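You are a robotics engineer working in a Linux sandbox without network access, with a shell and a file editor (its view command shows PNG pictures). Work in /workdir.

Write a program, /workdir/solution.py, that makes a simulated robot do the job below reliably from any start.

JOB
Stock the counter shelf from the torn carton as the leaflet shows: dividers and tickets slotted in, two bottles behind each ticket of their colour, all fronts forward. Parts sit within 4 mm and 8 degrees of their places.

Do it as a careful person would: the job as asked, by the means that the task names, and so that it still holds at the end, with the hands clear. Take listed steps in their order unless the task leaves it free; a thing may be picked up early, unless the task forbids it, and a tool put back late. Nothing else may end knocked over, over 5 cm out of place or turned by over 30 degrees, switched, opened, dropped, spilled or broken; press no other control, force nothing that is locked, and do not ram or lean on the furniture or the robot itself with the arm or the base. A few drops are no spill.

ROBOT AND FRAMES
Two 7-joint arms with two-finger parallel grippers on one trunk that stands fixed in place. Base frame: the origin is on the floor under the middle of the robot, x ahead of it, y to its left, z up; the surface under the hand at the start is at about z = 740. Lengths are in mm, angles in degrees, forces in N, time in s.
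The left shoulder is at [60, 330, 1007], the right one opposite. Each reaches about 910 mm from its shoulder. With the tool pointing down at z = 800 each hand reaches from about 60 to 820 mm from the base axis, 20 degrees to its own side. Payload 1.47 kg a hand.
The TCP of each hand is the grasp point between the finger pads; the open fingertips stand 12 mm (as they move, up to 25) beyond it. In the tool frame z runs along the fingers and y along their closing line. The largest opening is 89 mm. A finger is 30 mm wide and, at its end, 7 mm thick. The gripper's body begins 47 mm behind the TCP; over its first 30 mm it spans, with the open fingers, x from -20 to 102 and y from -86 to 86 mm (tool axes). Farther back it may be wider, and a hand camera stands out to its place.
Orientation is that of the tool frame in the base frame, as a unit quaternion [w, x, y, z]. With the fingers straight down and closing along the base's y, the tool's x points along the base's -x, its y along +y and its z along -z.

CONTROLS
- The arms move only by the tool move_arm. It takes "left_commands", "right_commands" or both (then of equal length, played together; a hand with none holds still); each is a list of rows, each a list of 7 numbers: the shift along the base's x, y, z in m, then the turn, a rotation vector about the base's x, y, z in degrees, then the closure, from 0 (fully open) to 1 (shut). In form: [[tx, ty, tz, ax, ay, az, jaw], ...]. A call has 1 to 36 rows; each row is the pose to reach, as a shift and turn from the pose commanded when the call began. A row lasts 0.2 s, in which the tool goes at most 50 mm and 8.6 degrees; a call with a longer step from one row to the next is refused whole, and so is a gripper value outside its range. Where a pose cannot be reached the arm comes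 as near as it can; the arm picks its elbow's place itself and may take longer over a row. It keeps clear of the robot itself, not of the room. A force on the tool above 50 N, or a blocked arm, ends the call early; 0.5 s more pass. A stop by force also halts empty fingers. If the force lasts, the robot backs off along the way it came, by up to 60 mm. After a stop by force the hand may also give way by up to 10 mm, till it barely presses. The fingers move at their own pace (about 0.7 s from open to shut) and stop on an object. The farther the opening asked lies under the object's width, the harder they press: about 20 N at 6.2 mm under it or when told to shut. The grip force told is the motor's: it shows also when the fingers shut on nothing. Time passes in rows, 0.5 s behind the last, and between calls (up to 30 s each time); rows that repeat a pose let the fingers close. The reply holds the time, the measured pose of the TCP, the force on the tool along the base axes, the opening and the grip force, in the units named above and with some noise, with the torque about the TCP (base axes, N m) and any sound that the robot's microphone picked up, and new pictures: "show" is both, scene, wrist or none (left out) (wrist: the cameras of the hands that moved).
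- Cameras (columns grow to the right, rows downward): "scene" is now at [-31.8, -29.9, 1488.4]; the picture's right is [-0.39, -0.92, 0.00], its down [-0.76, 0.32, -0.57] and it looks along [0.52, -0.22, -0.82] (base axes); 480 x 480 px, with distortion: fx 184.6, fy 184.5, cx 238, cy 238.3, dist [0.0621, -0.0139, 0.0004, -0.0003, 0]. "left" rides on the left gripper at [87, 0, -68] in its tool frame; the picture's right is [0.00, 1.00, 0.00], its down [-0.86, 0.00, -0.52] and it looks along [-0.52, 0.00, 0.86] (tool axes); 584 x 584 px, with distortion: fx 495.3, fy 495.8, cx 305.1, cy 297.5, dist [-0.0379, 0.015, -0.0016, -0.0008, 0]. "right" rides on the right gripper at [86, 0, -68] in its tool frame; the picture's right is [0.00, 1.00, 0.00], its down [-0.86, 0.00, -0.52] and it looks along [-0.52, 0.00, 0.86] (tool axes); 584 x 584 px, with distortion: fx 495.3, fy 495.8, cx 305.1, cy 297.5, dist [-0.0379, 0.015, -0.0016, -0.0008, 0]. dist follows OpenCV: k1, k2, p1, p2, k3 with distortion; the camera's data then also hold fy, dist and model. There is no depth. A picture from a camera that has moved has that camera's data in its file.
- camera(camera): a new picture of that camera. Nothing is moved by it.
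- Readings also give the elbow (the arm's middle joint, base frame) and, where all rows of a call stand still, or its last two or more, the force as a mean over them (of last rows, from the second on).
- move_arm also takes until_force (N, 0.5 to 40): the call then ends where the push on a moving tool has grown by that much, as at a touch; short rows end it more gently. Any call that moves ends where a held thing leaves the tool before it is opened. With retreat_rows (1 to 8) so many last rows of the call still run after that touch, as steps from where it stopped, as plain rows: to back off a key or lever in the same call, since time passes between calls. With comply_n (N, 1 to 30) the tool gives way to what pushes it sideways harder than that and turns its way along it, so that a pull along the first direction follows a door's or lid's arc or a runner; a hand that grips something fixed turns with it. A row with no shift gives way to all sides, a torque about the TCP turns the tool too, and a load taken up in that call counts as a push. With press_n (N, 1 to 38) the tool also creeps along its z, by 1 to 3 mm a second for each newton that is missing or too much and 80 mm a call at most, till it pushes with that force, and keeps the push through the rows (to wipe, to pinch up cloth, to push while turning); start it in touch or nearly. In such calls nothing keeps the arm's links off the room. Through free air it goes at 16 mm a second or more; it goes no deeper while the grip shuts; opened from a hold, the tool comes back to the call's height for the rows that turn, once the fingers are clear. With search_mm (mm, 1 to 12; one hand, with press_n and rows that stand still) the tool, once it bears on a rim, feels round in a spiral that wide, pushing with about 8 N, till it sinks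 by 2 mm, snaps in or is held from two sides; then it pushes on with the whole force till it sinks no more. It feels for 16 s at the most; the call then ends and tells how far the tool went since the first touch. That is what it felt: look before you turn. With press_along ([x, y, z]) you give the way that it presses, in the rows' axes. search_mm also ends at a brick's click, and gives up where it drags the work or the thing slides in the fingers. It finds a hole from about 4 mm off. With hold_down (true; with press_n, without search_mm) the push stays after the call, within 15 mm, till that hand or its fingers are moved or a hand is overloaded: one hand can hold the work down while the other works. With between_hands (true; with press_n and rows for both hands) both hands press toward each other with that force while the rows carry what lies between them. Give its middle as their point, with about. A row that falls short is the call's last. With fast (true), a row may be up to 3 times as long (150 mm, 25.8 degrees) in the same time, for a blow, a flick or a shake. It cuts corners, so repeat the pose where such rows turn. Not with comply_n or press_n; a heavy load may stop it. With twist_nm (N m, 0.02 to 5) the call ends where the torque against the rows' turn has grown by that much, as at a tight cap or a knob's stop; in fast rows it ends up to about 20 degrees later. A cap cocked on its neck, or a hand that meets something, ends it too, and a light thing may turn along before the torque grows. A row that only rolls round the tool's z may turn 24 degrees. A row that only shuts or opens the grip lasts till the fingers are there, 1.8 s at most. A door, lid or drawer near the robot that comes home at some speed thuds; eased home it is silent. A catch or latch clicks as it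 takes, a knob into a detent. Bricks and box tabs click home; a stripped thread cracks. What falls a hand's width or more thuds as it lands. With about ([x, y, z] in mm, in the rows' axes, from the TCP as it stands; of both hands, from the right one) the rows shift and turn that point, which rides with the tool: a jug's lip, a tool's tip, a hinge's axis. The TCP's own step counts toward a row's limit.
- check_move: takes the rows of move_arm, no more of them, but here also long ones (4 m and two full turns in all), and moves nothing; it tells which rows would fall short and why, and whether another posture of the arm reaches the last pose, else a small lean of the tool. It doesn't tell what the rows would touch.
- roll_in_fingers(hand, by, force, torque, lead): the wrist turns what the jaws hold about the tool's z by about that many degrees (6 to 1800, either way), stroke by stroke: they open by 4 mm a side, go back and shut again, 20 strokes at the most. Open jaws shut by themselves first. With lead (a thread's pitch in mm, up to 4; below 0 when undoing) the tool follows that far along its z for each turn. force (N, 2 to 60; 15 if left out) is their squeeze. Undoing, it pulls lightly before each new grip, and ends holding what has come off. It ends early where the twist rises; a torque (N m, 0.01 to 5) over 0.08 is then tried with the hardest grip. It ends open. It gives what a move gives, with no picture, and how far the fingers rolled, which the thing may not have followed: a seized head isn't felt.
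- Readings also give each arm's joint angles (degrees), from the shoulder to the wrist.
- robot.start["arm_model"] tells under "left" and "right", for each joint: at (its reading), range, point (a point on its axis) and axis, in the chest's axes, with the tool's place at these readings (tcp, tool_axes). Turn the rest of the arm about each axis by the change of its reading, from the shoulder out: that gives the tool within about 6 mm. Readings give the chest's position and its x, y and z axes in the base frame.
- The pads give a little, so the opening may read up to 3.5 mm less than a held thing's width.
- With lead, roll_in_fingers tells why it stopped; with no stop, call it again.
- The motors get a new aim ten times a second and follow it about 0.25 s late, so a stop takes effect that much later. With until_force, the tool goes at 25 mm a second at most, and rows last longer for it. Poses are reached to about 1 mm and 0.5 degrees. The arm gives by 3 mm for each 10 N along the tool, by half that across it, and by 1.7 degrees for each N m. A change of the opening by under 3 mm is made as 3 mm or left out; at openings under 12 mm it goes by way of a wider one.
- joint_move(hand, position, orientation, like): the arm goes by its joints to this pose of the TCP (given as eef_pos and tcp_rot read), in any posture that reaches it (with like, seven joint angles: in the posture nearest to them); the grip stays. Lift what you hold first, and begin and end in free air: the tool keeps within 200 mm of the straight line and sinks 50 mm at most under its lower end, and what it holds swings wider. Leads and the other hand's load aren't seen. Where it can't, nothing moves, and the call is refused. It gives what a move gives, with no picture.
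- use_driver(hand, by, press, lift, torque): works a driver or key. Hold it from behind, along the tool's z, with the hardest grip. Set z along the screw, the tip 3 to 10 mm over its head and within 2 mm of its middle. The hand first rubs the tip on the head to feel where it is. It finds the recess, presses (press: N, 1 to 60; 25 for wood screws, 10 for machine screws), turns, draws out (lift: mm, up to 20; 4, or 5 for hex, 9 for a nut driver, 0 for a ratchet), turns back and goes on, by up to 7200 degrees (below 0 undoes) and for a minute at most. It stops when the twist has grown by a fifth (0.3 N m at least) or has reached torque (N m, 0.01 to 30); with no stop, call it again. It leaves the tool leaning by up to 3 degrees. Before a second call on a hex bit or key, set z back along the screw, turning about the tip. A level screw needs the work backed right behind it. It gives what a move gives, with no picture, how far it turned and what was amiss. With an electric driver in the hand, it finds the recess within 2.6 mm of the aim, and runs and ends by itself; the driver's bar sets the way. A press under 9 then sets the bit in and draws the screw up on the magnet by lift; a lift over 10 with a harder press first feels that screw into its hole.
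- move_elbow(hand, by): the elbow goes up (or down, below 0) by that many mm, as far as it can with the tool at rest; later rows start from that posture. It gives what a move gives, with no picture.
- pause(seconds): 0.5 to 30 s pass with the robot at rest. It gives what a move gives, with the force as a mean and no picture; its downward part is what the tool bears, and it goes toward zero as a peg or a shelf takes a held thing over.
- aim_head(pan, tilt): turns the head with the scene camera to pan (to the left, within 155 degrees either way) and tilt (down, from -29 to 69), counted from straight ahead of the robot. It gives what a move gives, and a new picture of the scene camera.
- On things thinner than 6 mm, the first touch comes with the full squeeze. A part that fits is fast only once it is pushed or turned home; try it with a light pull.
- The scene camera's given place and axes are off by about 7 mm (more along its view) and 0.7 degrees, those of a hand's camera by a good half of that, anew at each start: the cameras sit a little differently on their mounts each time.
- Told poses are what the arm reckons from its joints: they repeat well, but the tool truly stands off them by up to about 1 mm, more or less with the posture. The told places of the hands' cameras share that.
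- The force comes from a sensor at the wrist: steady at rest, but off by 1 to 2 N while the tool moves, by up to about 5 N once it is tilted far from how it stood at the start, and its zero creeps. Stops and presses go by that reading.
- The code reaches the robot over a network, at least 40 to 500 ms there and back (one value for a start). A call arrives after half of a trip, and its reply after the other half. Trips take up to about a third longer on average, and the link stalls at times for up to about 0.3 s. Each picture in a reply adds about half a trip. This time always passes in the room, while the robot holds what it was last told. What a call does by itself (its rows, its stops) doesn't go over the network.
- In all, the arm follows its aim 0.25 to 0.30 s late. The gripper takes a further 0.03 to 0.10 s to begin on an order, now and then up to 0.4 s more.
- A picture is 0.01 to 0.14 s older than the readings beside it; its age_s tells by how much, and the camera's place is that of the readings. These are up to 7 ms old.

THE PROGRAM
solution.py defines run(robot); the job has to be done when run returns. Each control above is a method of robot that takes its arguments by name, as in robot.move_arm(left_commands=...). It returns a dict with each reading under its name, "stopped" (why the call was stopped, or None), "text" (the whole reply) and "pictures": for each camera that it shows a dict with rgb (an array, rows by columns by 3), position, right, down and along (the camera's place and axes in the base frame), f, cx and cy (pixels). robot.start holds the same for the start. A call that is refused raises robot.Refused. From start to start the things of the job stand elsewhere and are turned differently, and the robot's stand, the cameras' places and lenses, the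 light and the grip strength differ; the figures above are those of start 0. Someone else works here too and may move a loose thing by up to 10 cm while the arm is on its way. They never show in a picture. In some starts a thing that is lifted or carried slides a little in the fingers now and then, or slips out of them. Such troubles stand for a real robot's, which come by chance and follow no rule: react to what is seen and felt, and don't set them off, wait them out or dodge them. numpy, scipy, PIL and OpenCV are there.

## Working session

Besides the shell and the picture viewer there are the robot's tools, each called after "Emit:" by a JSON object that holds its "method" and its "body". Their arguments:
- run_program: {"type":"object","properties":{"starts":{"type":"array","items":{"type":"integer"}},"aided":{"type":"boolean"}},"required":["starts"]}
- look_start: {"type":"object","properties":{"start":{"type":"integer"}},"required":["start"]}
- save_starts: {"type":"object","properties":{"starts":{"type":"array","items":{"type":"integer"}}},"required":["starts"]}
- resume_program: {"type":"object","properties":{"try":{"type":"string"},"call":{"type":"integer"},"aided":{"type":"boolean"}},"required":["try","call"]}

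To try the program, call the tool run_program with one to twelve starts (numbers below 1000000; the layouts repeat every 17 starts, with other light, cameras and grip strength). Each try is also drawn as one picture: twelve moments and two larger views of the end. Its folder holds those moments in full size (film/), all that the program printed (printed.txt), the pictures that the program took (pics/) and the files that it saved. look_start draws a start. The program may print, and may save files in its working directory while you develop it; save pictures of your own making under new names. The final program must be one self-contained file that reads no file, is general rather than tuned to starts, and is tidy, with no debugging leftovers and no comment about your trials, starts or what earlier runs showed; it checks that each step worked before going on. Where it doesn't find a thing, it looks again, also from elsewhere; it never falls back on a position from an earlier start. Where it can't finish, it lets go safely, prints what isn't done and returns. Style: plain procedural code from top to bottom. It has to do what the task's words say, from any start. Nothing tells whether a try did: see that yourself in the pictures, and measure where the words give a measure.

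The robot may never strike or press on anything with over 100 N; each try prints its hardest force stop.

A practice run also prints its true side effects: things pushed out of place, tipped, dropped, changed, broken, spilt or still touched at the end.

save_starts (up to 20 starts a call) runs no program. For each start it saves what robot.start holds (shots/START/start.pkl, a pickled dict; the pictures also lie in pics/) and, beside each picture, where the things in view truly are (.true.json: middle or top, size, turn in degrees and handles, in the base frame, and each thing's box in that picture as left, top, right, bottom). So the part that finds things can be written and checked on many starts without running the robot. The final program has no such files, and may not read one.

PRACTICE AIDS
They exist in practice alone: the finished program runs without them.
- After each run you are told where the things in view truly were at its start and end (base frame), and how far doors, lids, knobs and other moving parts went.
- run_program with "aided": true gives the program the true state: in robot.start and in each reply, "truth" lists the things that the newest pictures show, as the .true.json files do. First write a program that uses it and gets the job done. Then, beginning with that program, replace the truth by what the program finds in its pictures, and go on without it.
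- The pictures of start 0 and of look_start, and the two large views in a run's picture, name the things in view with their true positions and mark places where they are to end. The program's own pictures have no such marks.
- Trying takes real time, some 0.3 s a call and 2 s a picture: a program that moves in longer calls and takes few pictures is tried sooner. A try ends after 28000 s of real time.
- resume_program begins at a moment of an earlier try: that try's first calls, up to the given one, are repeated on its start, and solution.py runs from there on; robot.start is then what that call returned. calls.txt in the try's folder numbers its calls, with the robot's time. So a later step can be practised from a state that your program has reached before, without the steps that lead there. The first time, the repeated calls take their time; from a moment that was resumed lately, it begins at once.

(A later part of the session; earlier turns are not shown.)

```bash
cd /workdir && cat src/d_fixtures.py src/e_parts.py
```

```text
# ------------------------------------------------------------------ finding the fixtures

AREA = ((220.0, 1000.0), (-930.0, 430.0))


def patch(cue, half_x, half_y, z):
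    """Marks for a rectangle: its cue just inside the border, and not just outside."""
    inside, outside = (dotted(rim(0, 0, half_x + margin, half_y + margin, z), 30)[0] for margin in (-12, 14))
    return [(cue, point, 1 / len(inside)) for point in inside] + [(cue, point, -0.7 / len(outside)) for point in outside]


def drawing(y, z, spacing, drop):
    """Marks for a row of pink, yellow and blue bottles drawn on the leaflet."""
    return [(colour, (0.51 * (z - k * drop), y - k * spacing, z - k * drop), 1 / 12) for k, colour in enumerate(("pink", "yellow", "blue"))]


MARKS = {
    "shelf": patch("glass", 53.5, 140, 30) + [("green", (-76, y, 32), 1 / 20) for y in np.linspace(-130, 130, 10)],
    "rack": patch("wood", 100, 125, 8),
    "carton": patch("card", 119, 135, 35),
    "leaflet": drawing(178, 68, 17, 4) + drawing(66, 84, 25, 8) + drawing(-82, 70, 30, 0) + drawing(-127, 187, 17.5, 4),
}


def share_of_cue(views, points, cue):
    """For each point, the share of the views that see the cue there."""
    seen = np.array([cues_at(view, points) for view in views])
    return (seen == CUE[cue]).sum(0) / ((seen != UNSEEN).sum(0) + 0.5)


def locate(kind, views, step=4.0):
    """Where on the table a fixture's marks agree best with the views, and how well."""
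    xs, ys = (np.arange(low, high, step) for low, high in AREA)
    maps = {}
    for cue, point, _ in MARKS[kind]:
        if (cue, point[2]) not in maps:
            share = share_of_cue(views, lattice(xs, ys, [TABLE_HEIGHT + point[2]])[:, :, 0], cue)
            maps[cue, point[2]] = np.pad(ndimage.gaussian_filter(share, 1.0), 60).astype(np.float32)
    best = (-np.inf, None)
    for yaw in np.arange(-60, 60.1, 1.5):
        score = np.zeros((len(xs), len(ys)), np.float32)
        for cue, point, weight in MARKS[kind]:
            i, j = np.round(turn(Z, yaw) @ point / step).astype(int)[:2] + 60
            score += weight * maps[cue, point[2]][i:i + len(xs), j:j + len(ys)]
        i, j = np.unravel_index(score.argmax(), score.shape)
        if score[i, j] > best[0]:
            best = (score[i, j], standing(xs[i], ys[j], TABLE_HEIGHT, yaw))
    return best


def fit_carton(views):
    """Fit the carton by its edges, from where it was and from where its colour shows."""
    carton, tried = world["carton"], []
    for pose, yaw in itertools.product((carton["pose"], locate("carton", views)[1]), (0, -7, 7, -14, 14)):
        carton["pose"] = standing(*pose[:2, 3], world["shelf"]["pose"][2, 3], bearing(pose[:3, 0]) + yaw)
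        fit([carton], views, ((8, 14), (6, 8), (4, 4), (3, 0), (3, 0)))
        tried.append((edge_support(carton, views), carton["pose"]))
    carton["pose"] = max(tried, key=lambda entry: entry[0])[1]


def socket_poses(kind):
    """Where plates of this kind stand in the rack."""
    sockets, yaw = (TICKET_SOCKETS, -90) if kind == "ticket" else (DIVIDER_SOCKETS, 0)
    return [world["rack"]["pose"] @ standing(x, y, RACK_FLOOR, yaw) for x, y in sockets]


# ------------------------------------------------------------------ finding the parts

VOXEL = 6.0
ROUGH = ((6, 8), (5, 0), (3, 0))
SURE = 0.7
FINE = ((3, 0), (2, 0), (2, 0))
PRINT_LEVELS = {"pink": 0.017, "yellow": 0.021, "blue": 0.027, "black": 0.026, "name": 0.016}
# The colour channel that shows a bottle's label best, and the label's brightness from the foot up, a digit for every 3 mm.
LABELS = {"pink": (1, "20031474564476655543333333454256789"), "yellow": (2, "68863333333333221138988997997995100"),
          "blue": (1, "42212324435557414652488666725769501"), "black": (0, "01122122533058377157612098034222222")}
BARCODE = "11159878897333333333333333333333333"


def within(points, boxes):
    local = np.einsum("bij,nbj->nbi", boxes[:, :3], points[:, None] - boxes[:, 3])
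    return (abs(local) <= boxes[:, 4]).all(2).any(1)


def table_height():
    return TABLE_HEIGHT if world["shelf"]["pose"] is None else world["shelf"]["pose"][2, 3]


def floor_under(point):
    """The height of the table, or of the floor of the shelf or the carton, under a point."""
    for kind in ("shelf", "carton", "rack"):
        half = SHAPES[kind]["boxes"][0, 4]
        if world[kind]["pose"] is not None and (abs(apply(inverse(world[kind]["pose"]), point)[:2]) < half[:2]).all():
            return table_height() + 2 * half[2]
    return table_height()


def showing(part, views, most=6):
    """The nearest few views that have the part in the picture."""
    ends = apply(part["pose"], np.outer((0.3, 0.6, 0.9), Z) * part["shape"]["height"])
    good = [view for view in views if np.sum(cues_at(view, ends) != UNSEEN) >= 2]
    return sorted(good, key=lambda view: np.linalg.norm(view["told"][:3, 3] - ends[1]))[:most]


def colour_support(part, views):
    """The share of the part's visible skin that has its colour."""
    skin = part["shape"]["middles"][1:-1, ::2].reshape(-1, 3) * (0.85, 0.85, 1)
    normals = part["shape"]["normals"][1:-1, ::2].reshape(-1, 3)
    agree = []
    for view in views:
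        eye = apply(inverse(part["pose"]), eye_of(view))
        points = apply(part["pose"], skin[np.sum(unit(eye - skin) * normals, 1) > 0.15])
        points = points[~screened(eye_of(view), points, boxes_of(others(part)))]
        cues = cues_at(view, points)
        agree += list(cues[cues != UNSEEN] == CUE[part["colour"]])
    return np.sum(agree) / (len(agree) + 5)


def is_possible(part):
    """Whether the part, at its pose, rests on something and is not inside it. A divider flush with a wall of the shelf would be that wall."""
    boxes, mesh, gap = boxes_of(others(part)), part["shape"]["mesh"], lowest_of(part) - table_height()
    core = apply(part["pose"], mesh[2:-2, ::10].reshape(-1, 3) * (0.5, 0.5, 1)) if part["kind"] == "bottle" else middle_of(part)[None]
    if part["kind"] == "divider" and abs(part["pose"][2, 1]) < 0.3 and within(core, grown(boxes_of([world["shelf"]]), 6)):
        return False
    rests = gap < 9 or within(apply(part["pose"], mesh.reshape(-1, 3)), grown(boxes, 4)).any()
    return gap > -5 and rests and not within(core, grown(boxes, -1)).any()


def likeness(part, views):
    """From 0 to 1, how well the views bear out the part at its pose."""
    if not views or not is_possible(part):
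        return 0.0
    return edge_support(part, views) * (min(1.0, colour_support(part, views) / (0.25 if part["kind"] == "bottle" else 0.12)) if part["colour"] else 1.0)


def best_fit(part, guesses, views, slack):
    """Fit the part from each guessed pose, and again from all round the best while that is middling. Returns its likeness there."""
    best = (0.0, guesses[0])
    spread = np.minimum(slack, (7, 7, 5, 7, 7, 7))
    for _ in range(4):
        for part["pose"] in guesses:
            near = showing(part, views)
            if near:
                fit([part], near, ROUGH, slack)
                best = max(best, (likeness(part, near), part["pose"]), key=lambda entry: entry[0])
        part["pose"] = best[1]
        if not 0.45 < best[0] < 0.8:
            break
        jolts = world["random"].normal(0, spread, (10, 6))
        guesses = [shifted(turned_about(part["pose"], turn(jolt[3:]), middle_of(part)), jolt[:3]) for jolt in jolts]
    near = showing(part, views)
    if near:
        fit([part], near, ROUGH + FINE, slack)
    return likeness(part, near)


def lowest_of(part):
    return apply(part["pose"], part["shape"]["mesh"])[..., 2].min()


def settle(part, believed):
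    """A bottle that all but stands on its floor, or a plate that all but lies on it, does so exactly.

    The fingers set a bottle's heading more truly than pictures tell it, so that heading is kept unless it is clearly wrong.
    """
    middle, floor, normal = middle_of(part), floor_under(middle_of(part)), part["pose"][:3, 1]
    part["squared"] = part["squared"] and abs(wrapped(bearing(part["pose"][:3, 0]) - bearing(believed[:3, 0]))) < 6
    if part["kind"] == "bottle" and tilt_of(part["pose"][:3, 2]) < 3 and abs(part["pose"][2, 3] - floor) < 3.5:
        part["pose"] = standing(*middle[:2], floor, bearing((believed if part["squared"] else part["pose"])[:3, 0]))
    elif part["kind"] != "bottle":
        if tilt_of(abs(normal)) < 3.5 and middle[2] < floor + 3.8:
            part["pose"] = turned_about(part["pose"], turn(np.cross(normal, Z), np.degrees(np.sign(normal[2]))), middle)
        if lowest_of(part) < floor + 1.5 and tilt_of(abs(normal)) < 40:
            part["pose"] = shifted(part["pose"], Z * (floor - lowest_of(part)))


def play_of(part):
    """The part's pose and, for a plate, that pose leaning either way or not quite down."""
    if part["kind"] == "bottle":
        return [part["pose"]]
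    foot, level = np.r_[middle_of(part)[:2], lowest_of(part)], np.cross(part["pose"][:3, 1], Z)
    return [turned_about(part["pose"], turn(level, lean), foot) for lean in (0, 5, -5, 9, -9)] + [shifted(part["pose"], Z * 5)]


def refit(part, views):
    """Fit the part where it is believed to be, or else near there. Returns its likeness."""
    if not views:
        return 0.0
    believed, tried = part["pose"], []
    seats = [seat for seat in seats_of(part) if 0.5 < difference(seat, believed)[0] < 12 and difference(seat, believed)[1] < 20]
    for part["pose"] in [pose for start in [believed] + seats for pose in play_of(dict(part, pose=start))]:
        fit([part], views, FINE, FREE)
        tried.append((likeness(part, views), part["pose"]))
    score, pose = max(tried, key=lambda entry: entry[0])
    fallen = part["kind"] == "bottle" and tilt_of(believed[:3, 2]) > 10
    if score < (0.85 if fallen else 0.8):
        wider = best_fit(part, [believed] + (bottle_guesses(middle_of(part), believed[:3, 2]) if fallen else []), views, FREE)
        if wider > score + 0.03:
            score, pose = wider, part["pose"]
            part["evidence"] *= not fallen
    part["pose"] = pose if score >= SURE else believed
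    settle(part, believed)
    return score


def face_of(part, view, side, low, high):
    """A band across the part's front (side -1) or back (side 1) as the view shows it, and which of its points are well seen."""
    half, depth = (15, 15) if part["kind"] == "bottle" else (17, 2)
    points = apply(part["pose"], lattice(np.arange(-half, half + 1), [side * depth], np.arange(low, high))[:, 0])
    seen = in_sight(view, points.reshape(-1, 3), part, 3).reshape(points.shape[:2])
    frontal = unit(eye_of(view) - middle_of(part)) @ part["pose"][:3, 1] * side > 0.45
    return sampled(view["tones"], project(view, points)), seen & frontal


def print_on(part, view, side, low, high, level):
    """How richly printed a band across a face looks: above 0 if more than the level, 0 if it is not well seen."""
    face, seen = face_of(part, view, side, low - 3, high + 3)
    seen = ndimage.binary_erosion(seen, iterations=3)
    if seen.mean() < (0.11 if part["kind"] == "bottle" else 0.25):
        return 0.0
    face = np.log(face ** 2 + 0.45)
    detail = np.linalg.norm(cv2.GaussianBlur(face, (0, 0), 1) - cv2.GaussianBlur(face, (0, 0), 2), axis=2)
    return np.clip(np.log(np.percentile(detail[seen], 55) / PRINT_LEVELS[level] + 1e-3), -0.8, 0.8)


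def label_on(bottle, view, side):
    """Above 0 if a face of the bottle looks like its label, below 0 if it looks like its barcode."""
    channel, label = LABELS[bottle["colour"]]
    face, seen = face_of(bottle, view, side, 3, 108)
    seen = seen[3:-3].reshape(-1, len(label), 3).all((0, 2)).astype(float)
    profiles = np.array([face[3:-3, :, channel].reshape(-1, len(label), 3).mean((0, 2)), list(label), list(BARCODE)], float)
    bands = unit(seen * (profiles - ndimage.gaussian_filter1d(profiles * seen, 2) / (ndimage.gaussian_filter1d(seen, 2) + 1e-6)))
    return bands[0] @ (bands[1] - bands[2]) * seen.mean() + 0.5 * print_on(bottle, view, side, 44, 73, bottle["colour"])


def upside_down(part):
    return part["pose"] @ frame(Z * part["shape"]["height"], turn(Y, 180))


def read_divider(divider, views):
    """A divider has its round corners at the top. They are too faint where it stands on the bare table, but the shelf will show them."""
    believed, support = divider["pose"], edge_support(divider, views)
    faint = abs(believed[2, 2]) > 0.9 and floor_under(middle_of(divider)) == table_height()
    divider["pose"] = upside_down(divider)
    if edge_support(divider, views) < support + 0.005 + (1 if faint else 0.045) * believed[2, 2]:
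        divider["pose"] = believed
    divider["faced"] = True


def read_ticket(ticket, views):
    """A ticket has its price on the front and its name at the top."""
    front = 0.5 * ticket["faced"] - sum(side * print_on(ticket, view, side, 14, 30, ticket["colour"]) for view in views for side in (-1, 1))
    if abs(front) > 0.4:
        ticket.update(pose=ticket["pose"] @ standing(0, 0, 0, 180 * (front < 0)), faced=ticket["faced"] and front > 0)
        top = 0.5 * ticket["faced"] + sum(print_on(ticket, view, -1, 33, 40, "name") - print_on(ticket, view, -1, 3, 10, "name") for view in views)
        if abs(top) > 0.4:
            ticket.update(faced=True, pose=ticket["pose"] if top > 0 else upside_down(ticket))


def read_bottle(bottle, views):
    """A bottle has its label on the front and its barcode on the back. What is clearly seen adds to what was seen before."""
    front = -sum(side * label_on(bottle, view, side) for view in views for side in (-1, 1))
    print("FACING", round(front, 2)) if abs(front) < 0.8 or front * bottle["evidence"] < -0.1 else None
    front = bottle["evidence"] + front * (abs(front) > 0.3)
    bottle.update(pose=bottle["pose"] @ standing(0, 0, 0, 180 * (front < 0)), evidence=min(abs(front), 1.1),
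                  faced=abs(front) > 0.55 and tilt_of(bottle["pose"][:3, 2]) < 10)


def read_facing(part, views):
    """Turn the part's pose so that its front and top are where the views show them. It stays unfaced if they do not."""
    {"divider": read_divider, "ticket": read_ticket, "bottle": read_bottle}[part["kind"]](part, views)


def voxels_of(views):
    """The points over the table up to a little beyond the rack, with the cue that each view sees there."""
    points = lattice(np.arange(*AREA[0], VOXEL), np.arange(AREA[1][0], world["rack"]["pose"][1, 3] + 250, VOXEL),
                     TABLE_HEIGHT + np.arange(3, 200, VOXEL)).astype(np.float32)
    return points, np.array([[cues_at(view, slab) for slab in points] for view in views])


def cloud_of(part, views, voxels, votes, margin):
    """For each voxel, the mean vote of the views that see it past the known things, grown by the margin. Votes are given by cue."""
    points, cues = voxels
    cloud, worth = np.zeros(points.shape[:3], np.float32), np.array([votes.get(cue, 0) for cue in range(256)], np.float16)
    known = grown(boxes_of(others(part)), margin)
    spots = np.argwhere((worth > 0)[cues].sum(0) >= np.maximum(2, 0.3 * (cues != UNSEEN).sum(0)))
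    for piece in np.array_split(spots, len(spots) // 1000 + 1):
        index = tuple(piece.T)
        seen = np.array([layer[index] for layer in cues])
        counts = np.array([~screened(eye_of(view), points[index], known) for view in views]) & (seen != UNSEEN)
        cloud[index] = np.sum(counts * worth[seen], 0) / (counts.sum(0) + 0.7)
    return cloud


def best_rod(cloud, points, tilts):
    """The middle and direction of the bottle-long line that runs through the most of the cloud."""
    thin = ndimage.gaussian_filter(cloud, 1.5, mode="constant") - 0.7 * ndimage.gaussian_filter(cloud, 5.0, mode="constant")
    spots = np.argwhere(thin > 0.1)
    if tilts == [0]:
        spots = spots[abs(points[tuple(spots.T)][:, 2] - TABLE_HEIGHT - 88) < VOXEL]
    best = (0.1, None)
    for tilt in tilts if len(spots) else []:
        for way in np.linspace(0, 360, 1 + int(24 * np.sin(np.radians(tilt))), endpoint=False):
            direction = turn(heading(way), tilt) @ Z
            line = spots[:, None] + np.outer(np.linspace(-48, 48, 9), direction) / VOXEL
            score = ndimage.map_coordinates(thin, line.T, order=1).mean(0)
            if score.max() > best[0]:
                best = (score.max(), (points[tuple(spots[score.argmax()])].astype(float), direction))
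    return best[1]


def bottle_guesses(middle, direction):
    """Poses along a rod of colour. The colour is weakest near a bottle's foot, so they are also slid that way."""
    across, floor = unit(np.cross(direction, Z + 0.01 * X)), floor_under(middle)
    guesses = [frame(middle - axis * (67 + slide), turn(axis, roll) @ np.c_[across, np.cross(axis, across), axis])
               for axis in (direction, -direction) for roll in (0, 45, 90, 135) for slide in (0, 11, 22)]
    if abs(direction[2]) < 0.3 and middle[2] < floor + 40:
        guesses += [frame(np.r_[(middle - axis * (67 + slide))[:2], floor + height], turn(axis, roll) @ np.c_[across, np.cross(axis, across), axis])
                    for axis in unit(np.outer((1, -1), direction) * (1, 1, 0)) for roll, height in ((0, 15), (90, 25)) for slide in (0, 11, 22)]
    return guesses


def search_bottle(part, views, voxels, upright):
    """Look for a bottle of the part's colour that is not known yet: upright, or in any pose and then also on a weaker likeness."""
    cloud, points = cloud_of(part, views, voxels, {CUE[part["colour"]]: 1}, 2.5), voxels[0]
    best = (SURE if upright else 0.52, None)
    for _ in range(6 if upright else 4):
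        rod = best_rod(cloud, points, [0] if upright else list(range(0, 91, 15)))
        if rod is None or best[0] > SURE:
            break
        middle, direction = rod
        if upright:
            score = best_fit(part, [standing(*middle[:2], floor_under(middle), yaw) for yaw in range(0, 180, 30)], views, LEVEL)
        else:
            score = best_fit(part, bottle_guesses(middle, direction), views, FREE)
        if score > best[0]:
            best = (score, part["pose"])
        offset = points - middle
        cloud[np.linalg.norm(offset - (offset @ direction).clip(-50, 50)[..., None] * direction, axis=-1) < 18] = 0
    part["pose"] = best[1]


def free_sockets(part):
    taken = grown(boxes_of([plate for plate in others(part) if plate["kind"] in ("divider", "ticket")]), 8)
    return [pose for pose in socket_poses(part["kind"]) if not within(apply(pose, [Z * 20, Z * 30 + X * 20, Z * 30 - X * 20]), taken).any()]


def seats_of(part):
    """The poses in which the shelf or the rack could hold the part."""
    seats = [place["pose"] for place in world["places"] if place["kind"] == part["kind"]]
    return seats if part["kind"] == "bottle" else seats + free_sockets(part)


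def edges_like(part, view):
    """The view with cues only along edges that could be the part's: one for those at known things, another for the rest."""
    cue = CUE[part["colour"] or "grey"]
    edges = cv2.Canny(np.uint8((view["tones"] * 150).clip(0, 255)), 12, 28, L2gradient=True) > 0
    region = ndimage.binary_fill_holes(ndimage.maximum_filter(view["cues"] == cue, 7))
    edges &= region & ~ndimage.minimum_filter(region, 15) if part["colour"] else ndimage.maximum_filter(view["cues"] == cue, 7)
    known = np.uint8(view["cues"] == UNSEEN)
    for thing in others(part, world["carton"]):
        if "edges" in thing["shape"]:
            for pixel in project(view, outline_of(thing, view)[0]).round().astype(int).tolist():
                cv2.circle(known, pixel, 3, 1, -1)
        elif thing["colour"] == part["colour"] or part["colour"] in (None, "black"):
            for outline in project(view, corners(grown(boxes_of([thing]), 1.5))):
                cv2.fillConvexPoly(known, cv2.convexHull(outline.clip(-5000, 5000).astype(np.int32)), 1)
    near = [cv2.distanceTransform(np.uint8(~lines), cv2.DIST_L2, 3) < 3.5 for lines in (edges & (known == 0), edges)]
    return dict(view, cues=np.select([view["cues"] == UNSEEN] + near, [UNSEEN, NEW_EDGE, OLD_EDGE]).astype(np.uint8))


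def distinct(features, radius, most):
    """The first few rows of the features that are not within the radius of one taken before."""
    taken, left = [], np.arange(len(features))
    while len(left) and len(taken) < most:
        taken.append(left[0])
        left = left[np.linalg.norm(features[left] - features[left[0]], axis=1) > radius]
    return taken


def plate_guesses(part, cloud, points, keenness, count=250000):
    """Poses at which the plate's outline runs through the cloud, bred from random ones, best first."""
    random = world["random"]
    half_width, height = part["shape"]["boxes"][0, 4, 0], part["shape"]["height"]
    outline = dotted([[(x, 0, z) for x, z, _ in line] for line in rim(0, 0, half_width, height / 2, 0)], half_width / 5)[0]
    weights = (cloud ** 3 * keenness).ravel().astype(float)
    if weights.sum() == 0:
        return []
    tilts = np.where(random.random(count) < 0.5, random.normal(90, 12, count), random.uniform(-90, 90, count))
    rolls = random.normal(0, 25, count) + 90 * (random.random(count) < 0.35)
    turns = Rotation.from_euler("ZXY", np.c_[random.uniform(0, 180, count), tilts, rolls], degrees=True)
    middles = points.reshape(-1, 3)[random.choice(len(weights), count, p=weights / weights.sum())] - turns.apply(random.choice(outline, count))
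    for spread in (1.0, 0.8, 0.6, 0.45, 0.3, 0.2, 0):
        axes, blurred = turns.as_matrix(), ndimage.gaussian_filter(cloud ** 2, spread)
        middles[:, 2] = np.maximum(middles[:, 2], table_height() + 1.5 + abs(axes[:, 2]) @ (half_width, 0, height / 2))
        score = sum(ndimage.map_coordinates(blurred, (middles + axes @ dot - points[0, 0, 0]).T / VOXEL, order=1, mode="nearest") for dot in outline)
        best = np.argsort(-score)[:20000]
        features = np.c_[middles[best], 30 * axes[best, :, 1] * np.sign(axes[best, 2:, 1]), 30 * abs(axes[best, :, 0])]
        best = best[distinct(features, (1.5 + 2.2 * spread) * np.sqrt(half_width), 300)]
        guesses = [frame(middles[i], axes[i]) @ frame(-Z * height / 2) for i in best[:25]]
        best = np.repeat(best, 60)
        middles = middles[best] + random.normal(0, 3.5 * spread, (len(best), 3))
        turns = turns[best] * Rotation.from_rotvec(random.normal(0, spread, (len(best), 3)) / (9, half_width / 3.5, half_width / 3.5))
    return guesses


def search_plate(part, views, spot):
    """Look for a divider or ticket: in the seats and where it was, else in any pose, most keenly round the spot where it was lost."""
    seats = [seat for seat in seats_of(part) + [part["last_pose"]] if seat is not None]
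    seated = [pose for seat in seats for pose in play_of(dict(part, pose=seat))]
    if best_fit(part, seated, views, FREE) > 0.8 and min(difference(seat, part["pose"])[0] for seat in seats) < 10:
        return
    voxels = voxels_of([edges_like(part, view) for view in views])
    cloud, distances = cloud_of(part, views, voxels, {NEW_EDGE: 1, OLD_EDGE: 0.7}, -1.5), np.linalg.norm(voxels[0] - spot, axis=-1)
    guesses = [guess for keenness in (np.exp(-distances / reach) for reach in (40, 150, 1000))
               for guess in plate_guesses(part, cloud * keenness ** 0.06, voxels[0], keenness)]
    guesses += [upside_down(dict(part, pose=guess)) for guess in guesses if part["kind"] == "divider"]
    if best_fit(part, guesses + seated, views, FREE) < 0.6:
        part["pose"] = None
```

```bash
cd /workdir && cat src/f_travel.py src/g_looking.py
```

```text
# ------------------------------------------------------------------ keeping clear of things

MAP_CORNER = np.array([0, -1100])
MAP_SIZE = np.array([1200, 1700])
CLEAR_SPOT = np.array([480.0, -330.0, 1130.0])
WALLS = (440.0, -605.0)  # the back and right walls, from the middle of the shelf


def relief(things):
    """The height of the highest thing over each square millimetre of the table."""
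    heights = np.full(MAP_SIZE, table_height(), np.float32)
    boxes = boxes_of(things)
    for box, ends in zip(boxes, corners(boxes)[..., :2]):
        (x0, y0), (x1, y1) = (np.clip(end - MAP_CORNER, 0, MAP_SIZE).astype(int) for end in (ends.min(0), ends.max(0) + 1))
        start = (lattice(np.arange(x0, x1) + MAP_CORNER[0], np.arange(y0, y1) + MAP_CORNER[1], [0.0])[:, :, 0] - box[3]) @ box[:3].T
        low, high = ((side * box[4] - start) / (box[:3, 2] + 1e-9) for side in (-1, 1))
        enter, leave = np.minimum(low, high).max(2), np.maximum(low, high).min(2)
        heights[x0:x1, y0:y1] = np.maximum(heights[x0:x1, y0:y1], np.where(enter < leave, leave, 0))
    return heights


def widened(heights, margin):
    return cv2.dilate(heights, np.ones((2 * margin + 1, 2 * margin + 1), np.uint8))


def height_at(heights, points):
    cells = np.clip(np.round(points[..., :2]) - MAP_CORNER, 0, MAP_SIZE - 1).astype(int)
    return heights[cells[..., 0], cells[..., 1]]


def skin_of(boxes, spacing):
    """Points all over the faces of the boxes."""
    points = []
    for box in boxes:
        grid = lattice(*(np.linspace(-1, 1, int(2 * half / spacing) + 2) for half in box[4])).reshape(-1, 3)
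        points.append(box[3] + (grid[abs(grid).max(1) == 1] * box[4]) @ box[:3])
    return np.concatenate(points)


@functools.cache
def hand_points(width):
    return np.concatenate([skin_of(finger_boxes(width), 5), skin_of(PALM_BOXES, 8)])


def headroom(pose, points, heights):
    """How far the points, carried by the tool at this pose, are above the relief."""
    points = apply(pose, points)
    if world["shelf"]["pose"] is not None:
        x, y, _ = apply(inverse(world["shelf"]["pose"]), points).T
        if x.max() > WALLS[0] or y.min() < WALLS[1]:
            return -np.inf
    return (points[:, 2] - height_at(heights, points)).min()


def route(end, points, heights, bow):
    """Up, across in a bow and down again, just so high that the points stay above the relief."""
    start = commanded_pose()
    aside = heading(bearing(end[:3, 3] - start[:3, 3] + X * 0.1) + 90)
    level = min(start[2, 3], end[2, 3])
    while level < 1260:
        first, last = (shifted(pose, Z * max(0, level - pose[2, 3])) for pose in (start, end))
        line = [first] + between(first, last)
        across = [shifted(pose, aside * bow * np.sin(t)) for pose, t in zip(line, np.linspace(0, np.pi, len(line)))]
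        up, across, down = ([eased(pose, pose[:3, 3]) for pose in leg] for leg in (between(start, first), across, between(last, end)))
        lack = -min(headroom(pose, points, heights) for pose in across)
        if min(pose[0, 3] for pose in across) < min(start[0, 3], end[0, 3], TABLE_FRONT + 90) - 1:
            return None
        if lack <= 0:
            return up + across + across[-1:] + down[:-1] + [end]
        level += min(lack + 3, 60)
    return None


def travel(end, width=None, load=None):
    """Take the hand, and what it holds, over everything to the pose. Returns what move returns."""
    heights = widened(relief(others(load)), 16)
    points = hand_points(round(max(width or 0, opening())))
    if load is not None:
        points = np.concatenate([points, skin_of(placed(load["shape"]["boxes"], inverse(load["grip"])), 8)])
    floor = table_height() + (140 if load is None or load["kind"] == "bottle" else 0)
    bows = (0, 70, -70, 140, -140)
    routes = (route(end, points, np.maximum(heights, floor) + 32, bow) for bow in bows)
    routes = (poses for poses in routes if poses)
    if load is None:
        poses = next(routes, None)
    else:
        poses = min(routes, default=None, key=lambda poses: np.sum(
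            1 + ((height_at(heights, np.array(poses)[:, :3, 3]) - table_height()) / 45) ** 2))
    return move(poses, width) if poses else "short"


def raise_elbow():
    """Bring the elbow back over the arm's own plane when it has drifted to one side. The hand swings wide meanwhile, so it first goes high and clear."""
    joints = world["reply"]["right_joint angles"]
    if abs(joints[2]) < 45 or abs(joints[1]) < 10:
        return
    yaw = np.clip(yaw_and_swing(commanded_pose())[0], -290, -40)
    travel(frame(CLEAR_SPOT, tool_rotation(yaw)))
    if np.linalg.norm(measured_pose()[:3, 3] - CLEAR_SPOT) > 50:
        return
    try:
        world["reply"] = world["robot"].joint_move(hand="right", position=world["reply"]["right_eef_pos"], orientation=world["reply"]["right_tcp_rot"],
                                                   like=[0.0, -10.0, 0.0, 105.0, 0.0, 80.0, float(-yaw - 180)])
    except world["robot"].Refused:
        return
    world["aim"] = told_pose()


# ------------------------------------------------------------------ looking

# Places of the hand for an overview (x, y, yaw). Those on the right are counted from the shelf's y.
LEFT_OUTLOOKS = ((450, -200, -20), (380, 120, -30), (450, 150, -60), (410, -80, -90), (380, -110, -60), (580, -110, -60), (450, -140, -100))
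RIGHT_OUTLOOKS = ((600, -200, -120), (640, -290, -160), (560, -60, -200), (630, -80, -250), (410, -280, -270), (340, -300, -310),
                  (480, -360, -330), (560, -360, -320))
# Close looks at the fixtures (kind, yaw, tilt).
CLOSE_LOOKS = (("shelf", -275, 52), ("shelf", -240, 25), ("shelf", -170, 31), ("shelf", -130, 52), ("shelf", -90, 25), ("shelf", -50, 52),
               ("shelf", -25, 31), ("rack", -10, 52), ("rack", -10, 25), ("rack", -60, 52), ("rack", -90, 25), ("rack", -130, 52),
               ("rack", -170, 31), ("rack", -240, 31))
LEAST_SCORE = {"shelf": 0.7, "rack": 0.3, "carton": 0.3, "leaflet": 0.2}


def snapshot():
    return view_from(world["robot"].camera(camera="right")["pictures"]["right"])


def look_from(poses):
    views = []
    for pose in poses:
        travel(pose, WIDE_OPEN)
        views.append(snapshot())
        raise_elbow()
    return views


def outlooks(places, shift):
    poses = [frame((x + shift[0], y + shift[1], 1150), tool_rotation(yaw, -Y * 9)) for x, y, yaw in places]
    return [eased(pose, pose[:3, 3]) for pose in poses]


def overview(shift=(0, 0)):
    """Views of the whole table. The shelf is found on the way, as it tells where the wall is."""
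    views = look_from(outlooks(LEFT_OUTLOOKS, shift))
    if world["shelf"]["pose"] is None:
        score, pose = locate("shelf", views)
        if score < LEAST_SCORE["shelf"]:
            return views
        world["shelf"]["pose"] = pose
    return views + look_from(outlooks(RIGHT_OUTLOOKS, (shift[0], world["shelf"]["pose"][1, 3] + shift[1])))


def find_fixtures():
    """Find shelf, rack, carton and leaflet. Returns the views, or None if one stays unfound."""
    views = []
    for shift in ((0, 0), (60, 50), (-30, -50)):
        views += overview(shift)
        for kind in MARKS:
            score, pose = locate(kind, views)
            world[kind]["pose"] = pose if score > LEAST_SCORE[kind] else None
        if all(world[kind]["pose"] is not None for kind in MARKS):
            return views
    return None


def fill_rack():
    """Take the dividers and tickets to stand in the rack's sockets."""
    for plate, pose in zip(parts("divider") + parts("ticket"), socket_poses("divider") + socket_poses("ticket")):
        plate["pose"] = pose


def fit_stands(views):
    """Fit shelf and rack together with the camera's seat and the joints' zeros. Their parallel edges can be mistaken, so each is also tried shifted."""
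    stands = [world["shelf"], world["rack"]]
    for stages in (((4, 14), (4, 8)), ROUGH[1:] + FINE, FINE * 2, FINE * 2):
        fill_rack()
        fit(stands, views, stages, calibrate=True)
        for stand in stands:
            tried = []
            for stand["pose"] in [shifted(stand["pose"], shift) for shift in (0, 5 * X, -5 * X, 5 * Y, -5 * Y)]:
                fill_rack()
                fit([stand], views, FINE)
                tried.append((edge_support(stand, views), stand["pose"]))
            stand["pose"] = max(tried, key=lambda entry: entry[0])[1]
    fill_rack()


def calibrate():
    """Look at shelf and rack from close by, in many postures of the arm, and fit them. Returns the views, or None on a poor fit."""
    views = []
    for aside in (0, -25):
        poses = [viewpoint(apply(world[kind]["pose"], Z * 35), yaw + aside, tilt, 295 + tilt) for kind, yaw, tilt in CLOSE_LOOKS]
        heights = np.maximum(widened(relief(others()), 30), table_height() + 145)
        views += look_from([pose for pose in poses if reachable(pose) and headroom(pose, hand_points(WIDE_OPEN), heights) > 20])
        fit_stands(views)
        support = min(edge_support(world[kind], views) for kind in ("shelf", "rack"))
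        print("CAL", len(views), round(support, 2), world["zeros"].round(2), world["shelf"]["pose"][:3, 3].round(1), world["rack"]["pose"][:3, 3].round(1))
        if support > 0.8:
            break
    return views if support > SURE else None


def read_tickets(views):
    """Give each ticket in the rack the colour that it shows."""
    tickets = parts("ticket")
    shares = np.zeros((len(tickets), len(LANES)))
    for (i, ticket), (j, colour) in itertools.product(enumerate(tickets), enumerate(LANES)):
        ticket["colour"] = colour
        shares[i, j] = colour_support(ticket, showing(ticket, views))
    for i, j in zip(*optimize.linear_sum_assignment(-shares)):
        tickets[i]["colour"] = list(LANES)[j]


def find_bottles(views):
    voxels = voxels_of(views)
    for upright, bottle in itertools.product((True, False), parts("bottle")):
        if bottle["pose"] is None:
            search_bottle(bottle, views, voxels, upright)


def vantages(part):
    """Three viewpoints: one that shows a face of the part well, and two that are as unlike it as can be."""
    middle = middle_of(part)
    points = apply(part["pose"], part["shape"]["mesh"][1:-1, 2::5].reshape(-1, 3))
    boxes, heights = boxes_of(others(part)), widened(relief(others()), 16)
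    poses = [viewpoint(middle, yaw, tilt, 300) for yaw, tilt in itertools.product(range(0, 360, 15), (20, 35, 50, 60))]
    poses = [pose for pose in poses if reachable(pose) and headroom(pose, hand_points(WIDE_OPEN), heights) > 32]
    if not poses:
        return []
    eyes = np.array([apply(pose, LENS) for pose in poses])
    sights = unit(eyes - middle)
    frontal = sights @ -part["pose"][:3, 1]
    merit = (0.4 + abs(frontal)) * np.array([1.1 - screened(eye, points, boxes).mean() for eye in eyes])
    chosen = [np.argmax(merit * (1 + 0.2 * np.sign(frontal)))]
    for _ in range(2):
        chosen.append(np.argmax(merit * np.linalg.norm(sights[:, None] - sights[chosen], axis=2).min(1)))
    poses = sorted((poses[i] for i in chosen), key=lambda pose: yaw_and_swing(pose)[0])
    now, low, high = (yaw_and_swing(pose)[0] for pose in (commanded_pose(), poses[0], poses[-1]))
    return poses if abs(now - low) < abs(now - high) else poses[::-1]


def inspect(part):
    """Look at the part from close by and bring its pose and facing up to date. False if it is not there."""
    part["views"] = look_from(vantages(part))
    if refit(part, part["views"]) < SURE:
        return False
    read_facing(part, part["views"])
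    return True
```

```bash
cd /workdir && cat src/h_planning.py src/i_handling.py
```

```text
# ------------------------------------------------------------------ choosing a grip

HOVER = 80.0
TICKET_DROP = 7.0  # the fingers do not fit beside a ticket's slot, so it is let go this far above its seat
FAIR_COST = {"divider": 35, "ticket": 20, "bottle": 34}
ROOM = ((6, 20, 0), (4, 14, 3), (2, 9, 7), (1, 7, 11))  # margin round the fingers, their opening beyond the part, cost
PADS = {  # closing axis, middle of the pads on the part (x, z), cost
    "bottle": [(Y, 0, z, cost) for z, cost in ((87, 0), (95, 1), (75, 3), (102, 5), (110, 11), (122, 18), (137, 26))]
    + [(X, 0, z, cost) for z, cost in ((75, 25), (87, 26), (60, 26), (100, 30), (40, 34), (120, 40))],
    "divider": [(Y, x, z, abs(x) / 2 + abs(z - 30) / 2) for x in (0, -20, 20, -45, 45, -62, 62) for z in (30, 38, 46, 18, 56, 2)]
    + [(Z, x, 29, 30 + abs(x) / 3) for x in (0, -15, 15, -30, 30, -42, 42)],
    "ticket": [(Y, x, z, abs(x) / 2 + min(2 * abs(z - 33), 24)) for x in (0, -12, 12, -25, 25) for z in (31, 33, 35, 37, 40, 42, 21, 10, 0)]
    + [(X, 0, z, 30 + abs(z - 28) / 2) for z in (28, 21, 35, 14, 7)] + [(Z, x, 21, 34 + abs(x) / 2) for x in (0, -9, 9, -17, 17)],
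}
# How far below the middle of a lying part the fingers reach when they take it by its sides, and the cost.
DEPTHS = {"bottle": ((11, 0), (5, 6)), "divider": ((4, 0), (1, 4)), "ticket": ((4, 0), (1, 4))}


def width_at(part, axis, height):
    mesh = part["shape"]["mesh"][1:-1]
    if axis[2]:
        return part["shape"]["height"]
    return 2 * np.interp(height + np.array([-12, 0, 12]), mesh[:, 0, 2], (mesh @ axis).max(1)).max()


def grips(part):
    """The ways to take the part from above, cheapest first.

    Each has the tool's pose on the part once it is held (grip) and before the fingers have
    turned it straight (entry), the part's width between the pads and the gap needed to get there.
    """
    found, up = [], part["pose"][2, :3]
    lying = abs(up[1]) > 0.6
    for axis, x, z, cost in PADS[part["kind"]]:
        width, by_faces = width_at(part, axis, z), bool(axis[1])
        twists = (0,)
        if part["kind"] == "bottle":
            twists = (0, -15, 15, -30, 30) if by_faces and tilt_of(up) < 1 else (0, -25, 25) if abs(up[2]) < 0.15 else twists
        depths = DEPTHS[part["kind"]] if lying and not by_faces else ((np.inf, 0),) * (by_faces or part["kind"] == "bottle")
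        if abs(axis @ up) > 0.9:
            continue
        ways = [turn(axis, angle) @ (-Y if axis[2] else -Z) for angle in range(-180, 180, 5)]
        for way, flip, twist, (depth, shallowness) in itertools.product([way for way in ways if tilt_of(Z * -(way @ up)) < 66], (-1, 1), twists, depths):
            rotation = np.c_[np.cross(flip * axis, way), flip * axis, way]
            excess = max(0, 12 * abs(way[1]) + 14 * abs(rotation[1, 0]) - depth)
            grip = frame((x, excess * np.sign(up[1]), z) + way * (12 - fingertip(width)), rotation)
            found.append(dict(cost=cost + abs(twist) + shallowness + (tilt_of(Z * -(way @ up)) / 12) ** 2, grip=grip,
                              entry=turned_about(grip, turn(up, twist), Z * z), width=width, gap=width + abs(twist) * 0.75,
                              exact=by_faces and not twist, edgewise=not by_faces and part["kind"] != "bottle"))
    return sorted(found, key=lambda choice: choice["cost"])


def strain(pose, rise):
    """How awkward it is for the arm to be at the pose, to come to it along the fingers, and to rise from it."""
    if not (reachable(pose) and reachable(pose @ frame(-Z * HOVER)) and reachable(shifted(pose, Z * rise))):
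        return np.inf
    return max(0, 280 - stretch(pose)) / 10 + max(0, abs(yaw_and_swing(pose)[0] - azimuth(pose[:3, 3]) + 168) - 110) / 8


def room_for(pose, gap, width, maps):
    """The cost of the best room that the fingers have at the pose, and how far they may open there."""
    for (_, extra, cost), heights in zip(ROOM, maps):
        opened = round(min(gap + extra, WIDE_OPEN))
        if all(headroom(pose @ frame(-Z * back), hand_points(jaws), heights) > 0.8
               for back, jaws in ((0, opened), (0, round(width)), (HOVER / 2, opened), (HOVER, opened))):
            return cost, opened
    return np.inf, None


def plan_for(part, goals, exact, ignored=()):
    """The cheapest way to take the part to one of the goals (cost, pose), or None."""
    if not goals:
        return None
    heights = relief(others(part, *ignored))
    maps = [widened(heights, margin) for margin, _, _ in ROOM]
    body, palm = grown(part["shape"]["boxes"], 3), skin_of(PALM_BOXES[:3], 10)
    drop = TICKET_DROP if exact and part["kind"] == "ticket" and not is_near(part, goals[0][1]) else 0
    best, least = None, np.inf
    for choice in grips(part):
        if choice["cost"] >= least:
            break
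        source = part["pose"] @ choice["entry"]
        cost = choice["cost"] + strain(source, 30)
        if cost >= least or (exact and not choice["exact"]) or within(apply(choice["grip"], palm), body).any():
            continue
        tightness, opened = room_for(source, choice["gap"], choice["width"], maps)
        for goal_cost, goal in goals if cost + tightness < least else []:
            target = shifted(goal @ choice["grip"], Z * drop)
            lean = tilt_of(-target[:3, 2])
            total = cost + tightness + goal_cost + (lean / 12) ** 2
            if total < least and lean < (50 if exact else 66):
                total += strain(target, 90)
                if total < least:
                    crowding, released = room_for(target, choice["gap"], choice["width"], maps)
                    if total + crowding < least:
                        least = total + crowding
                        best = dict(choice, cost=least, opened=opened, released=released, goal=goal, target=target)
    return best


def parking_spots(part, room):
    """A few free spots on the table, away from shelf and rack and well within reach, each with its cost."""
    spots = lattice(np.arange(TABLE_FRONT + 50 + room, 720, 20), np.arange(-800, 0, 20), [table_height()]).reshape(-1, 3)
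    span = np.linalg.norm((spots - SHOULDER)[:, :2], axis=1)
    heights, fixtures = relief(others(part)), relief([world["shelf"], world["rack"]])
    costs = np.linalg.norm(spots - middle_of(part), axis=1) / 80 + np.maximum(0, 380 - span) / 20
    for margin, cost, relevant in ((room, np.inf, heights), (room + 25, 6, heights), (90, 8, fixtures), (130, 3, fixtures)):
        costs[height_at(widened(relevant, margin), spots) > table_height() + 1] += cost
    costs[(span > 650) | (apply(inverse(world["shelf"]["pose"]), spots)[:, 1] < WALLS[1] + 130)] = np.inf
    return [(costs[i], spots[i]) for i in np.argsort(costs)[:25:5]]


def standing_goals(part, quarter_turns=(0,)):
    """Where the part can be stood and taken up again: a bottle on the table, a plate in a free socket of the rack."""
    if part["kind"] == "bottle":
        return [(cost + abs(heading(yaw)[1]), standing(*spot, yaw)) for cost, spot in parking_spots(part, 45) for yaw in range(0, 360, 30)]
    half_width, _, half_height = part["shape"]["boxes"][0, 4]
    stances = [frame(Z * (half_width if quarters else half_height), turn(Z, yaw) @ turn(Y, 90 * quarters)) @ frame(-Z * half_height)
               for quarters in quarter_turns for yaw in (0, 180)]
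    return [(max(0, np.linalg.norm((socket[:3, 3] - SHOULDER)[:2]) - 660) / 5, socket @ stance) for socket in free_sockets(part) for stance in stances]


def lying_goals(part):
    """Where the part can be laid on the table: on a face or, a bottle, on its narrow side. The side that is up now stays up."""
    half, up = (corners(part["shape"]["boxes"]).max((0, 1)) * (1, 1, 0.5)), part["pose"][2, :3]
    stances = [frame(Z * half[1], turn(X, np.copysign(90, up[1])))]
    if part["kind"] == "bottle" and abs(up[0]) > 0.5:
        stances.append(frame(Z * half[0], turn(Y, np.copysign(90, -up[0]))))
    return [(cost, standing(*spot, yaw) @ stance @ frame(-Z * half[2]))
            for cost, spot in parking_spots(part, 42 if part["kind"] == "ticket" else 80)[:3:2] for stance in stances for yaw in range(0, 360, 45)]


def leading_to(part, goals, further):
    """Those of the goals from which one of the further goals can be reached, with that move's cost added."""
    plans = [plan_for(dict(part, pose=pose), further, False, [part] + parts("bottle")) for _, pose in goals]
    return [(cost + plan["cost"], pose) for (cost, pose), plan in zip(goals, plans) if plan]


def stages(part, place):
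    """The goals for the part's next move, best first: its place, else stances from which it can be gripped better.

    Each comes with whether it is the place itself, and the cost from which the next ones are preferred.
    """
    direct = place is not None and part["faced"]
    if direct:
        yield goals_at(place, part), True, np.inf if is_near(part, place["pose"]) else FAIR_COST[part["kind"]] + 15 * part["moves"]
    goals = standing_goals(part)
    yield goals, False, np.inf
    if direct:
        yield goals_at(place, part), True, np.inf
    if not plan_for(part, [(0, shifted(part["pose"], Z * 10))], False, parts("bottle")):
        return
    if part["kind"] != "bottle":
        stances = standing_goals(part, (-1, 1))
        on_end = leading_to(part, stances, goals)
        yield on_end, False, np.inf
        yield leading_to(part, [stance for stance in stances if not any(stance[1] is pose for _, pose in on_end)], on_end), False, np.inf
        goals = goals + [(cost + 40, pose) for cost, pose in on_end]
    yield leading_to(part, lying_goals(part), goals), False, np.inf


def ways_out(part, heights):
    """The straight shifts by which a fallen part can slide to a more open spot within reach, best first."""
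    middle, skin = middle_of(part), skin_of(placed(grown(part["shape"]["boxes"], -1.5), part["pose"]), 6)
    room = cv2.distanceTransform(np.uint8(heights < floor_under(middle) + 10), cv2.DIST_L2, 3)

    def merit(shift):
        x, y, _ = middle + shift
        to_wall = apply(inverse(world["shelf"]["pose"]), middle + shift)[1] - WALLS[1]
        return min(height_at(room, middle + shift), to_wall, x - TABLE_FRONT, 125) - max(0, np.hypot(x - SHOULDER[0], y - SHOULDER[1]) - 640)

    def caught(shift):
        return np.sum(height_at(heights, skin + shift) > skin[:, 2] + 1)

    ways = []
    for way in range(0, 360, 10):
        shifts = list(itertools.takewhile(lambda shift: caught(shift) <= caught(0), np.outer(np.arange(5, 250, 5), heading(way))))
        ways += [max(shifts[4:], key=lambda shift: merit(shift) - np.linalg.norm(shift) / 12)] if shifts[4:] else []
    return sorted(ways, key=lambda shift: np.linalg.norm(shift) / 12 - merit(shift))


def drag_plan(part):
    """The pose in which the shut fingers press on top of a fallen part, and the shift that takes it into the open. None if there is none."""
    heights = relief(others(part))
    own, near = relief([part]), widened(heights, 3)
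    spots = apply(part["pose"], np.outer((0.47, 0.3, 0.65, 0.12, 0.88), Z) * part["shape"]["height"])
    spots[:, 2] = height_at(widened(own, 3), spots)
    for shift in ways_out(part, heights)[:12]:
        for spot, lean, yaw in itertools.product(spots, (0, 15, 30, 45, 60), range(0, 360, 15)):
            rotation = turn(heading(azimuth(spot) - 90), lean) @ tool_rotation(azimuth(spot) - 180 + wrapped(yaw))
            start = frame(spot, rotation) @ frame(-Z * fingertip(0))
            path = [shifted(start, Z * 50)] + [shifted(start, shift * t) for t in np.linspace(0, 1, 8)]
            if all(reachable(pose) and headroom(pose, hand_points(0), near) > 0.5 for pose in path):
                return start, shift
    return None


def shelf_places():
    """What goes where, with the leaflet's step: dividers, tickets, back row, front row."""
    steps = [[("divider", None, standing(0, y, SHELF_FLOOR, 0)) for y in DIVIDER_SLOTS[::-1]],
             [("ticket", colour, standing(TICKET_SLOT[0], y, TICKET_SLOT[1], -90)) for colour, y in LANES.items()]]
    steps += [[("bottle", colour, standing(x, y, SHELF_FLOOR, -90)) for colour, y in LANES.items()] for x in BOTTLE_ROWS]
    return [dict(step=step, kind=kind, colour=colour, pose=world["shelf"]["pose"] @ pose, tries=0)
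            for step, spots in enumerate(steps) for kind, colour, pose in spots]


def offset_from(part, place):
    """How far the part is from the place, in distance and angle. A divider may stand either way round."""
    middle = frame(Z * part["shape"]["height"] / 2)
    turns = (0, 180) if part["kind"] == "divider" else (0,)
    return min((difference(part["pose"] @ standing(0, 0, 0, yaw) @ middle, place["pose"] @ middle) for yaw in turns), key=lambda pair: pair[1])


def goals_at(place, part):
    """Where to set the part down for this place.

    A bottle may be set down short of its place, where the one behind it leaves the fingers more room, and be eased back later.
    """
    if place["kind"] == "divider":
        return [(0, place["pose"] @ standing(0, 0, 0, yaw)) for yaw in (0, 180)]
    if place["kind"] == "ticket":
        return [(0, place["pose"])]
    shorts = (0,) if is_near(part, place["pose"]) else (0, 4, 8, 11)
    return [(min(short, 4 + short / 4), place["pose"] @ frame(-Y * short)) for short in shorts]


def is_near(part, pose):
    """Whether the part can be eased into the pose without being lifted out."""
    distance, angle = difference(part["pose"], pose)
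    if part["kind"] == "bottle":
        return distance < 18 and angle < 30 and tilt_of(part["pose"][:3, 2]) < 1
    return distance < 4 and angle < 14


# ------------------------------------------------------------------ handling

def withdraw(width):
    """Open the fingers, draw them back and rise over everything."""
    move([], width, hold=3)
    back = commanded_pose() @ frame(-Z * HOVER)
    high = shifted(back, Z * max(0, table_height() + 225 - back[2, 3]))
    move([eased(pose, pose[:3, 3]) for pose in [back] + between(back, high)], step=27)


def take(part, plan):
    """Grip the part, after a last look from just over it. False if it is not held."""
    if travel(part["pose"] @ plan["entry"] @ frame(-Z * HOVER), plan["opened"]):
        return False
    view = snapshot()
    part["views"].append(view)
    refit(part, part["views"])
    print("HOVER", round(edge_support(part, [view]), 2))
    part["doubted"] = edge_support(part, [view]) < 0.45 and not part["doubted"]
    if part["doubted"]:
        return False
    entry = part["pose"] @ plan["entry"]
    growth = fingertip(plan["width"]) - fingertip(plan["opened"])
    move([entry @ frame(-Z * HOVER), entry @ frame(Z * (growth + 3) * plan["edgewise"])], step=4, until_force=3 if plan["edgewise"] else 5)
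    depth = (inverse(entry) @ measured_pose())[2, 3]
    if plan["edgewise"] and depth > -4:
        # The fingertips have found what the plate lies on. They grow longer as they shut, so they back off by that much.
        deeper = frame(Z * (depth - growth))
        plan.update(grip=plan["grip"] @ deeper, target=plan["target"] @ deeper)
        move([entry @ deeper])
        print("EDGE", round(depth - growth, 1))
    if depth > -4:
        move([], 0, hold=3)
        if max(0.8, plan["width"] - 5) < opening() < plan["gap"] + 4:
            part["grip"] = plan["grip"]
            return True
    print("MISS", round(depth, 1), opening())
    withdraw(plan["opened"])
    return False


def lower(part, target):
    """Carry the held part over the target and let it down until it stands. Returns None, or what went amiss."""
    heights = widened(relief(others(part)), 8)
    rise = 32 - headroom(target, skin_of(placed(part["shape"]["boxes"], inverse(part["grip"])), 8), heights)
    clear_of_wall = -3 * world["shelf"]["pose"][:3, 0] * (part["kind"] == "divider")
    trouble = travel(shifted(target, Z * rise + clear_of_wall), load=part)
    if trouble:
        return trouble
    path = [shifted(target, shift) for shift in (Z * rise + clear_of_wall, Z * min(rise, 48) + clear_of_wall, Z * min(rise, 48))]
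    trouble = move(path + [shifted(target, -Z * (0 if part["kind"] == "ticket" else 4))], step=3, until_force=4)
    early = measured_pose()[2, 3] - target[2, 3]
    print("DOWN", trouble, round(early, 1))
    if trouble == "touch" and early > (40 if part["kind"] == "bottle" else 2):
        trouble = move([], press_n=8, search_mm=7, press_along=[0, 0, -1])
        early = measured_pose()[2, 3] - target[2, 3]
        print("SEARCH", trouble, round(early, 1))
    return "lost" if trouble == "lost" else "caught" if early > 40 else None


def drag(part, start, shift):
    """Press lightly on a fallen part with the shut fingers and slide it by the shift."""
    move([], 0, hold=3)
    if not travel(shifted(start, Z * 50), 0):
        if move([shifted(start, -Z * 14)], step=3, until_force=3) == "touch":
            move([shifted(commanded_pose(), shift)], step=8, press_n=6, press_along=[0, 0, -1])
            part.update(pose=shifted(part["pose"], (measured_pose() - start)[:3, 3] * (1, 1, 0)), moves=part["moves"] + 1)
        move([eased(pose, pose[:3, 3]) for pose in between(commanded_pose(), shifted(commanded_pose(), Z * 200))], step=27)
    part["views"] = []


def transfer(part, plan):
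    """Move the part as planned. Returns "missed", "lost" or "set down"."""
    if not take(part, plan):
        return "missed"
    source, target = commanded_pose(), plan["target"]
    near = is_near(part, plan["goal"])
    if near:
        trouble = move([shifted(source, Z), shifted(target, Z), target], step=2, until_force=10)
    else:
        trouble = lower(part, target)
    if trouble in ("caught", "short", "touch"):
        trouble = lower(part, source)
        plan = dict(plan, goal=source @ inverse(plan["grip"]), released=plan["opened"])
    part["pose"] = (measured_pose() @ inverse(plan["grip"])) if trouble == "lost" else plan["goal"]
    by_body = plan["exact"] and plan["grip"][2, 3] < 130
    unslid = trouble is None and abs(measured_pose()[2, 3] - target[2, 3]) < 2
    part.update(views=[], moves=part["moves"] + 1, squared=unslid and (by_body or part["squared"]), leeway=near * min(part["leeway"] + 0.2, 1))
    withdraw(plan["released"])
    return "lost" if trouble == "lost" else "set down"
```

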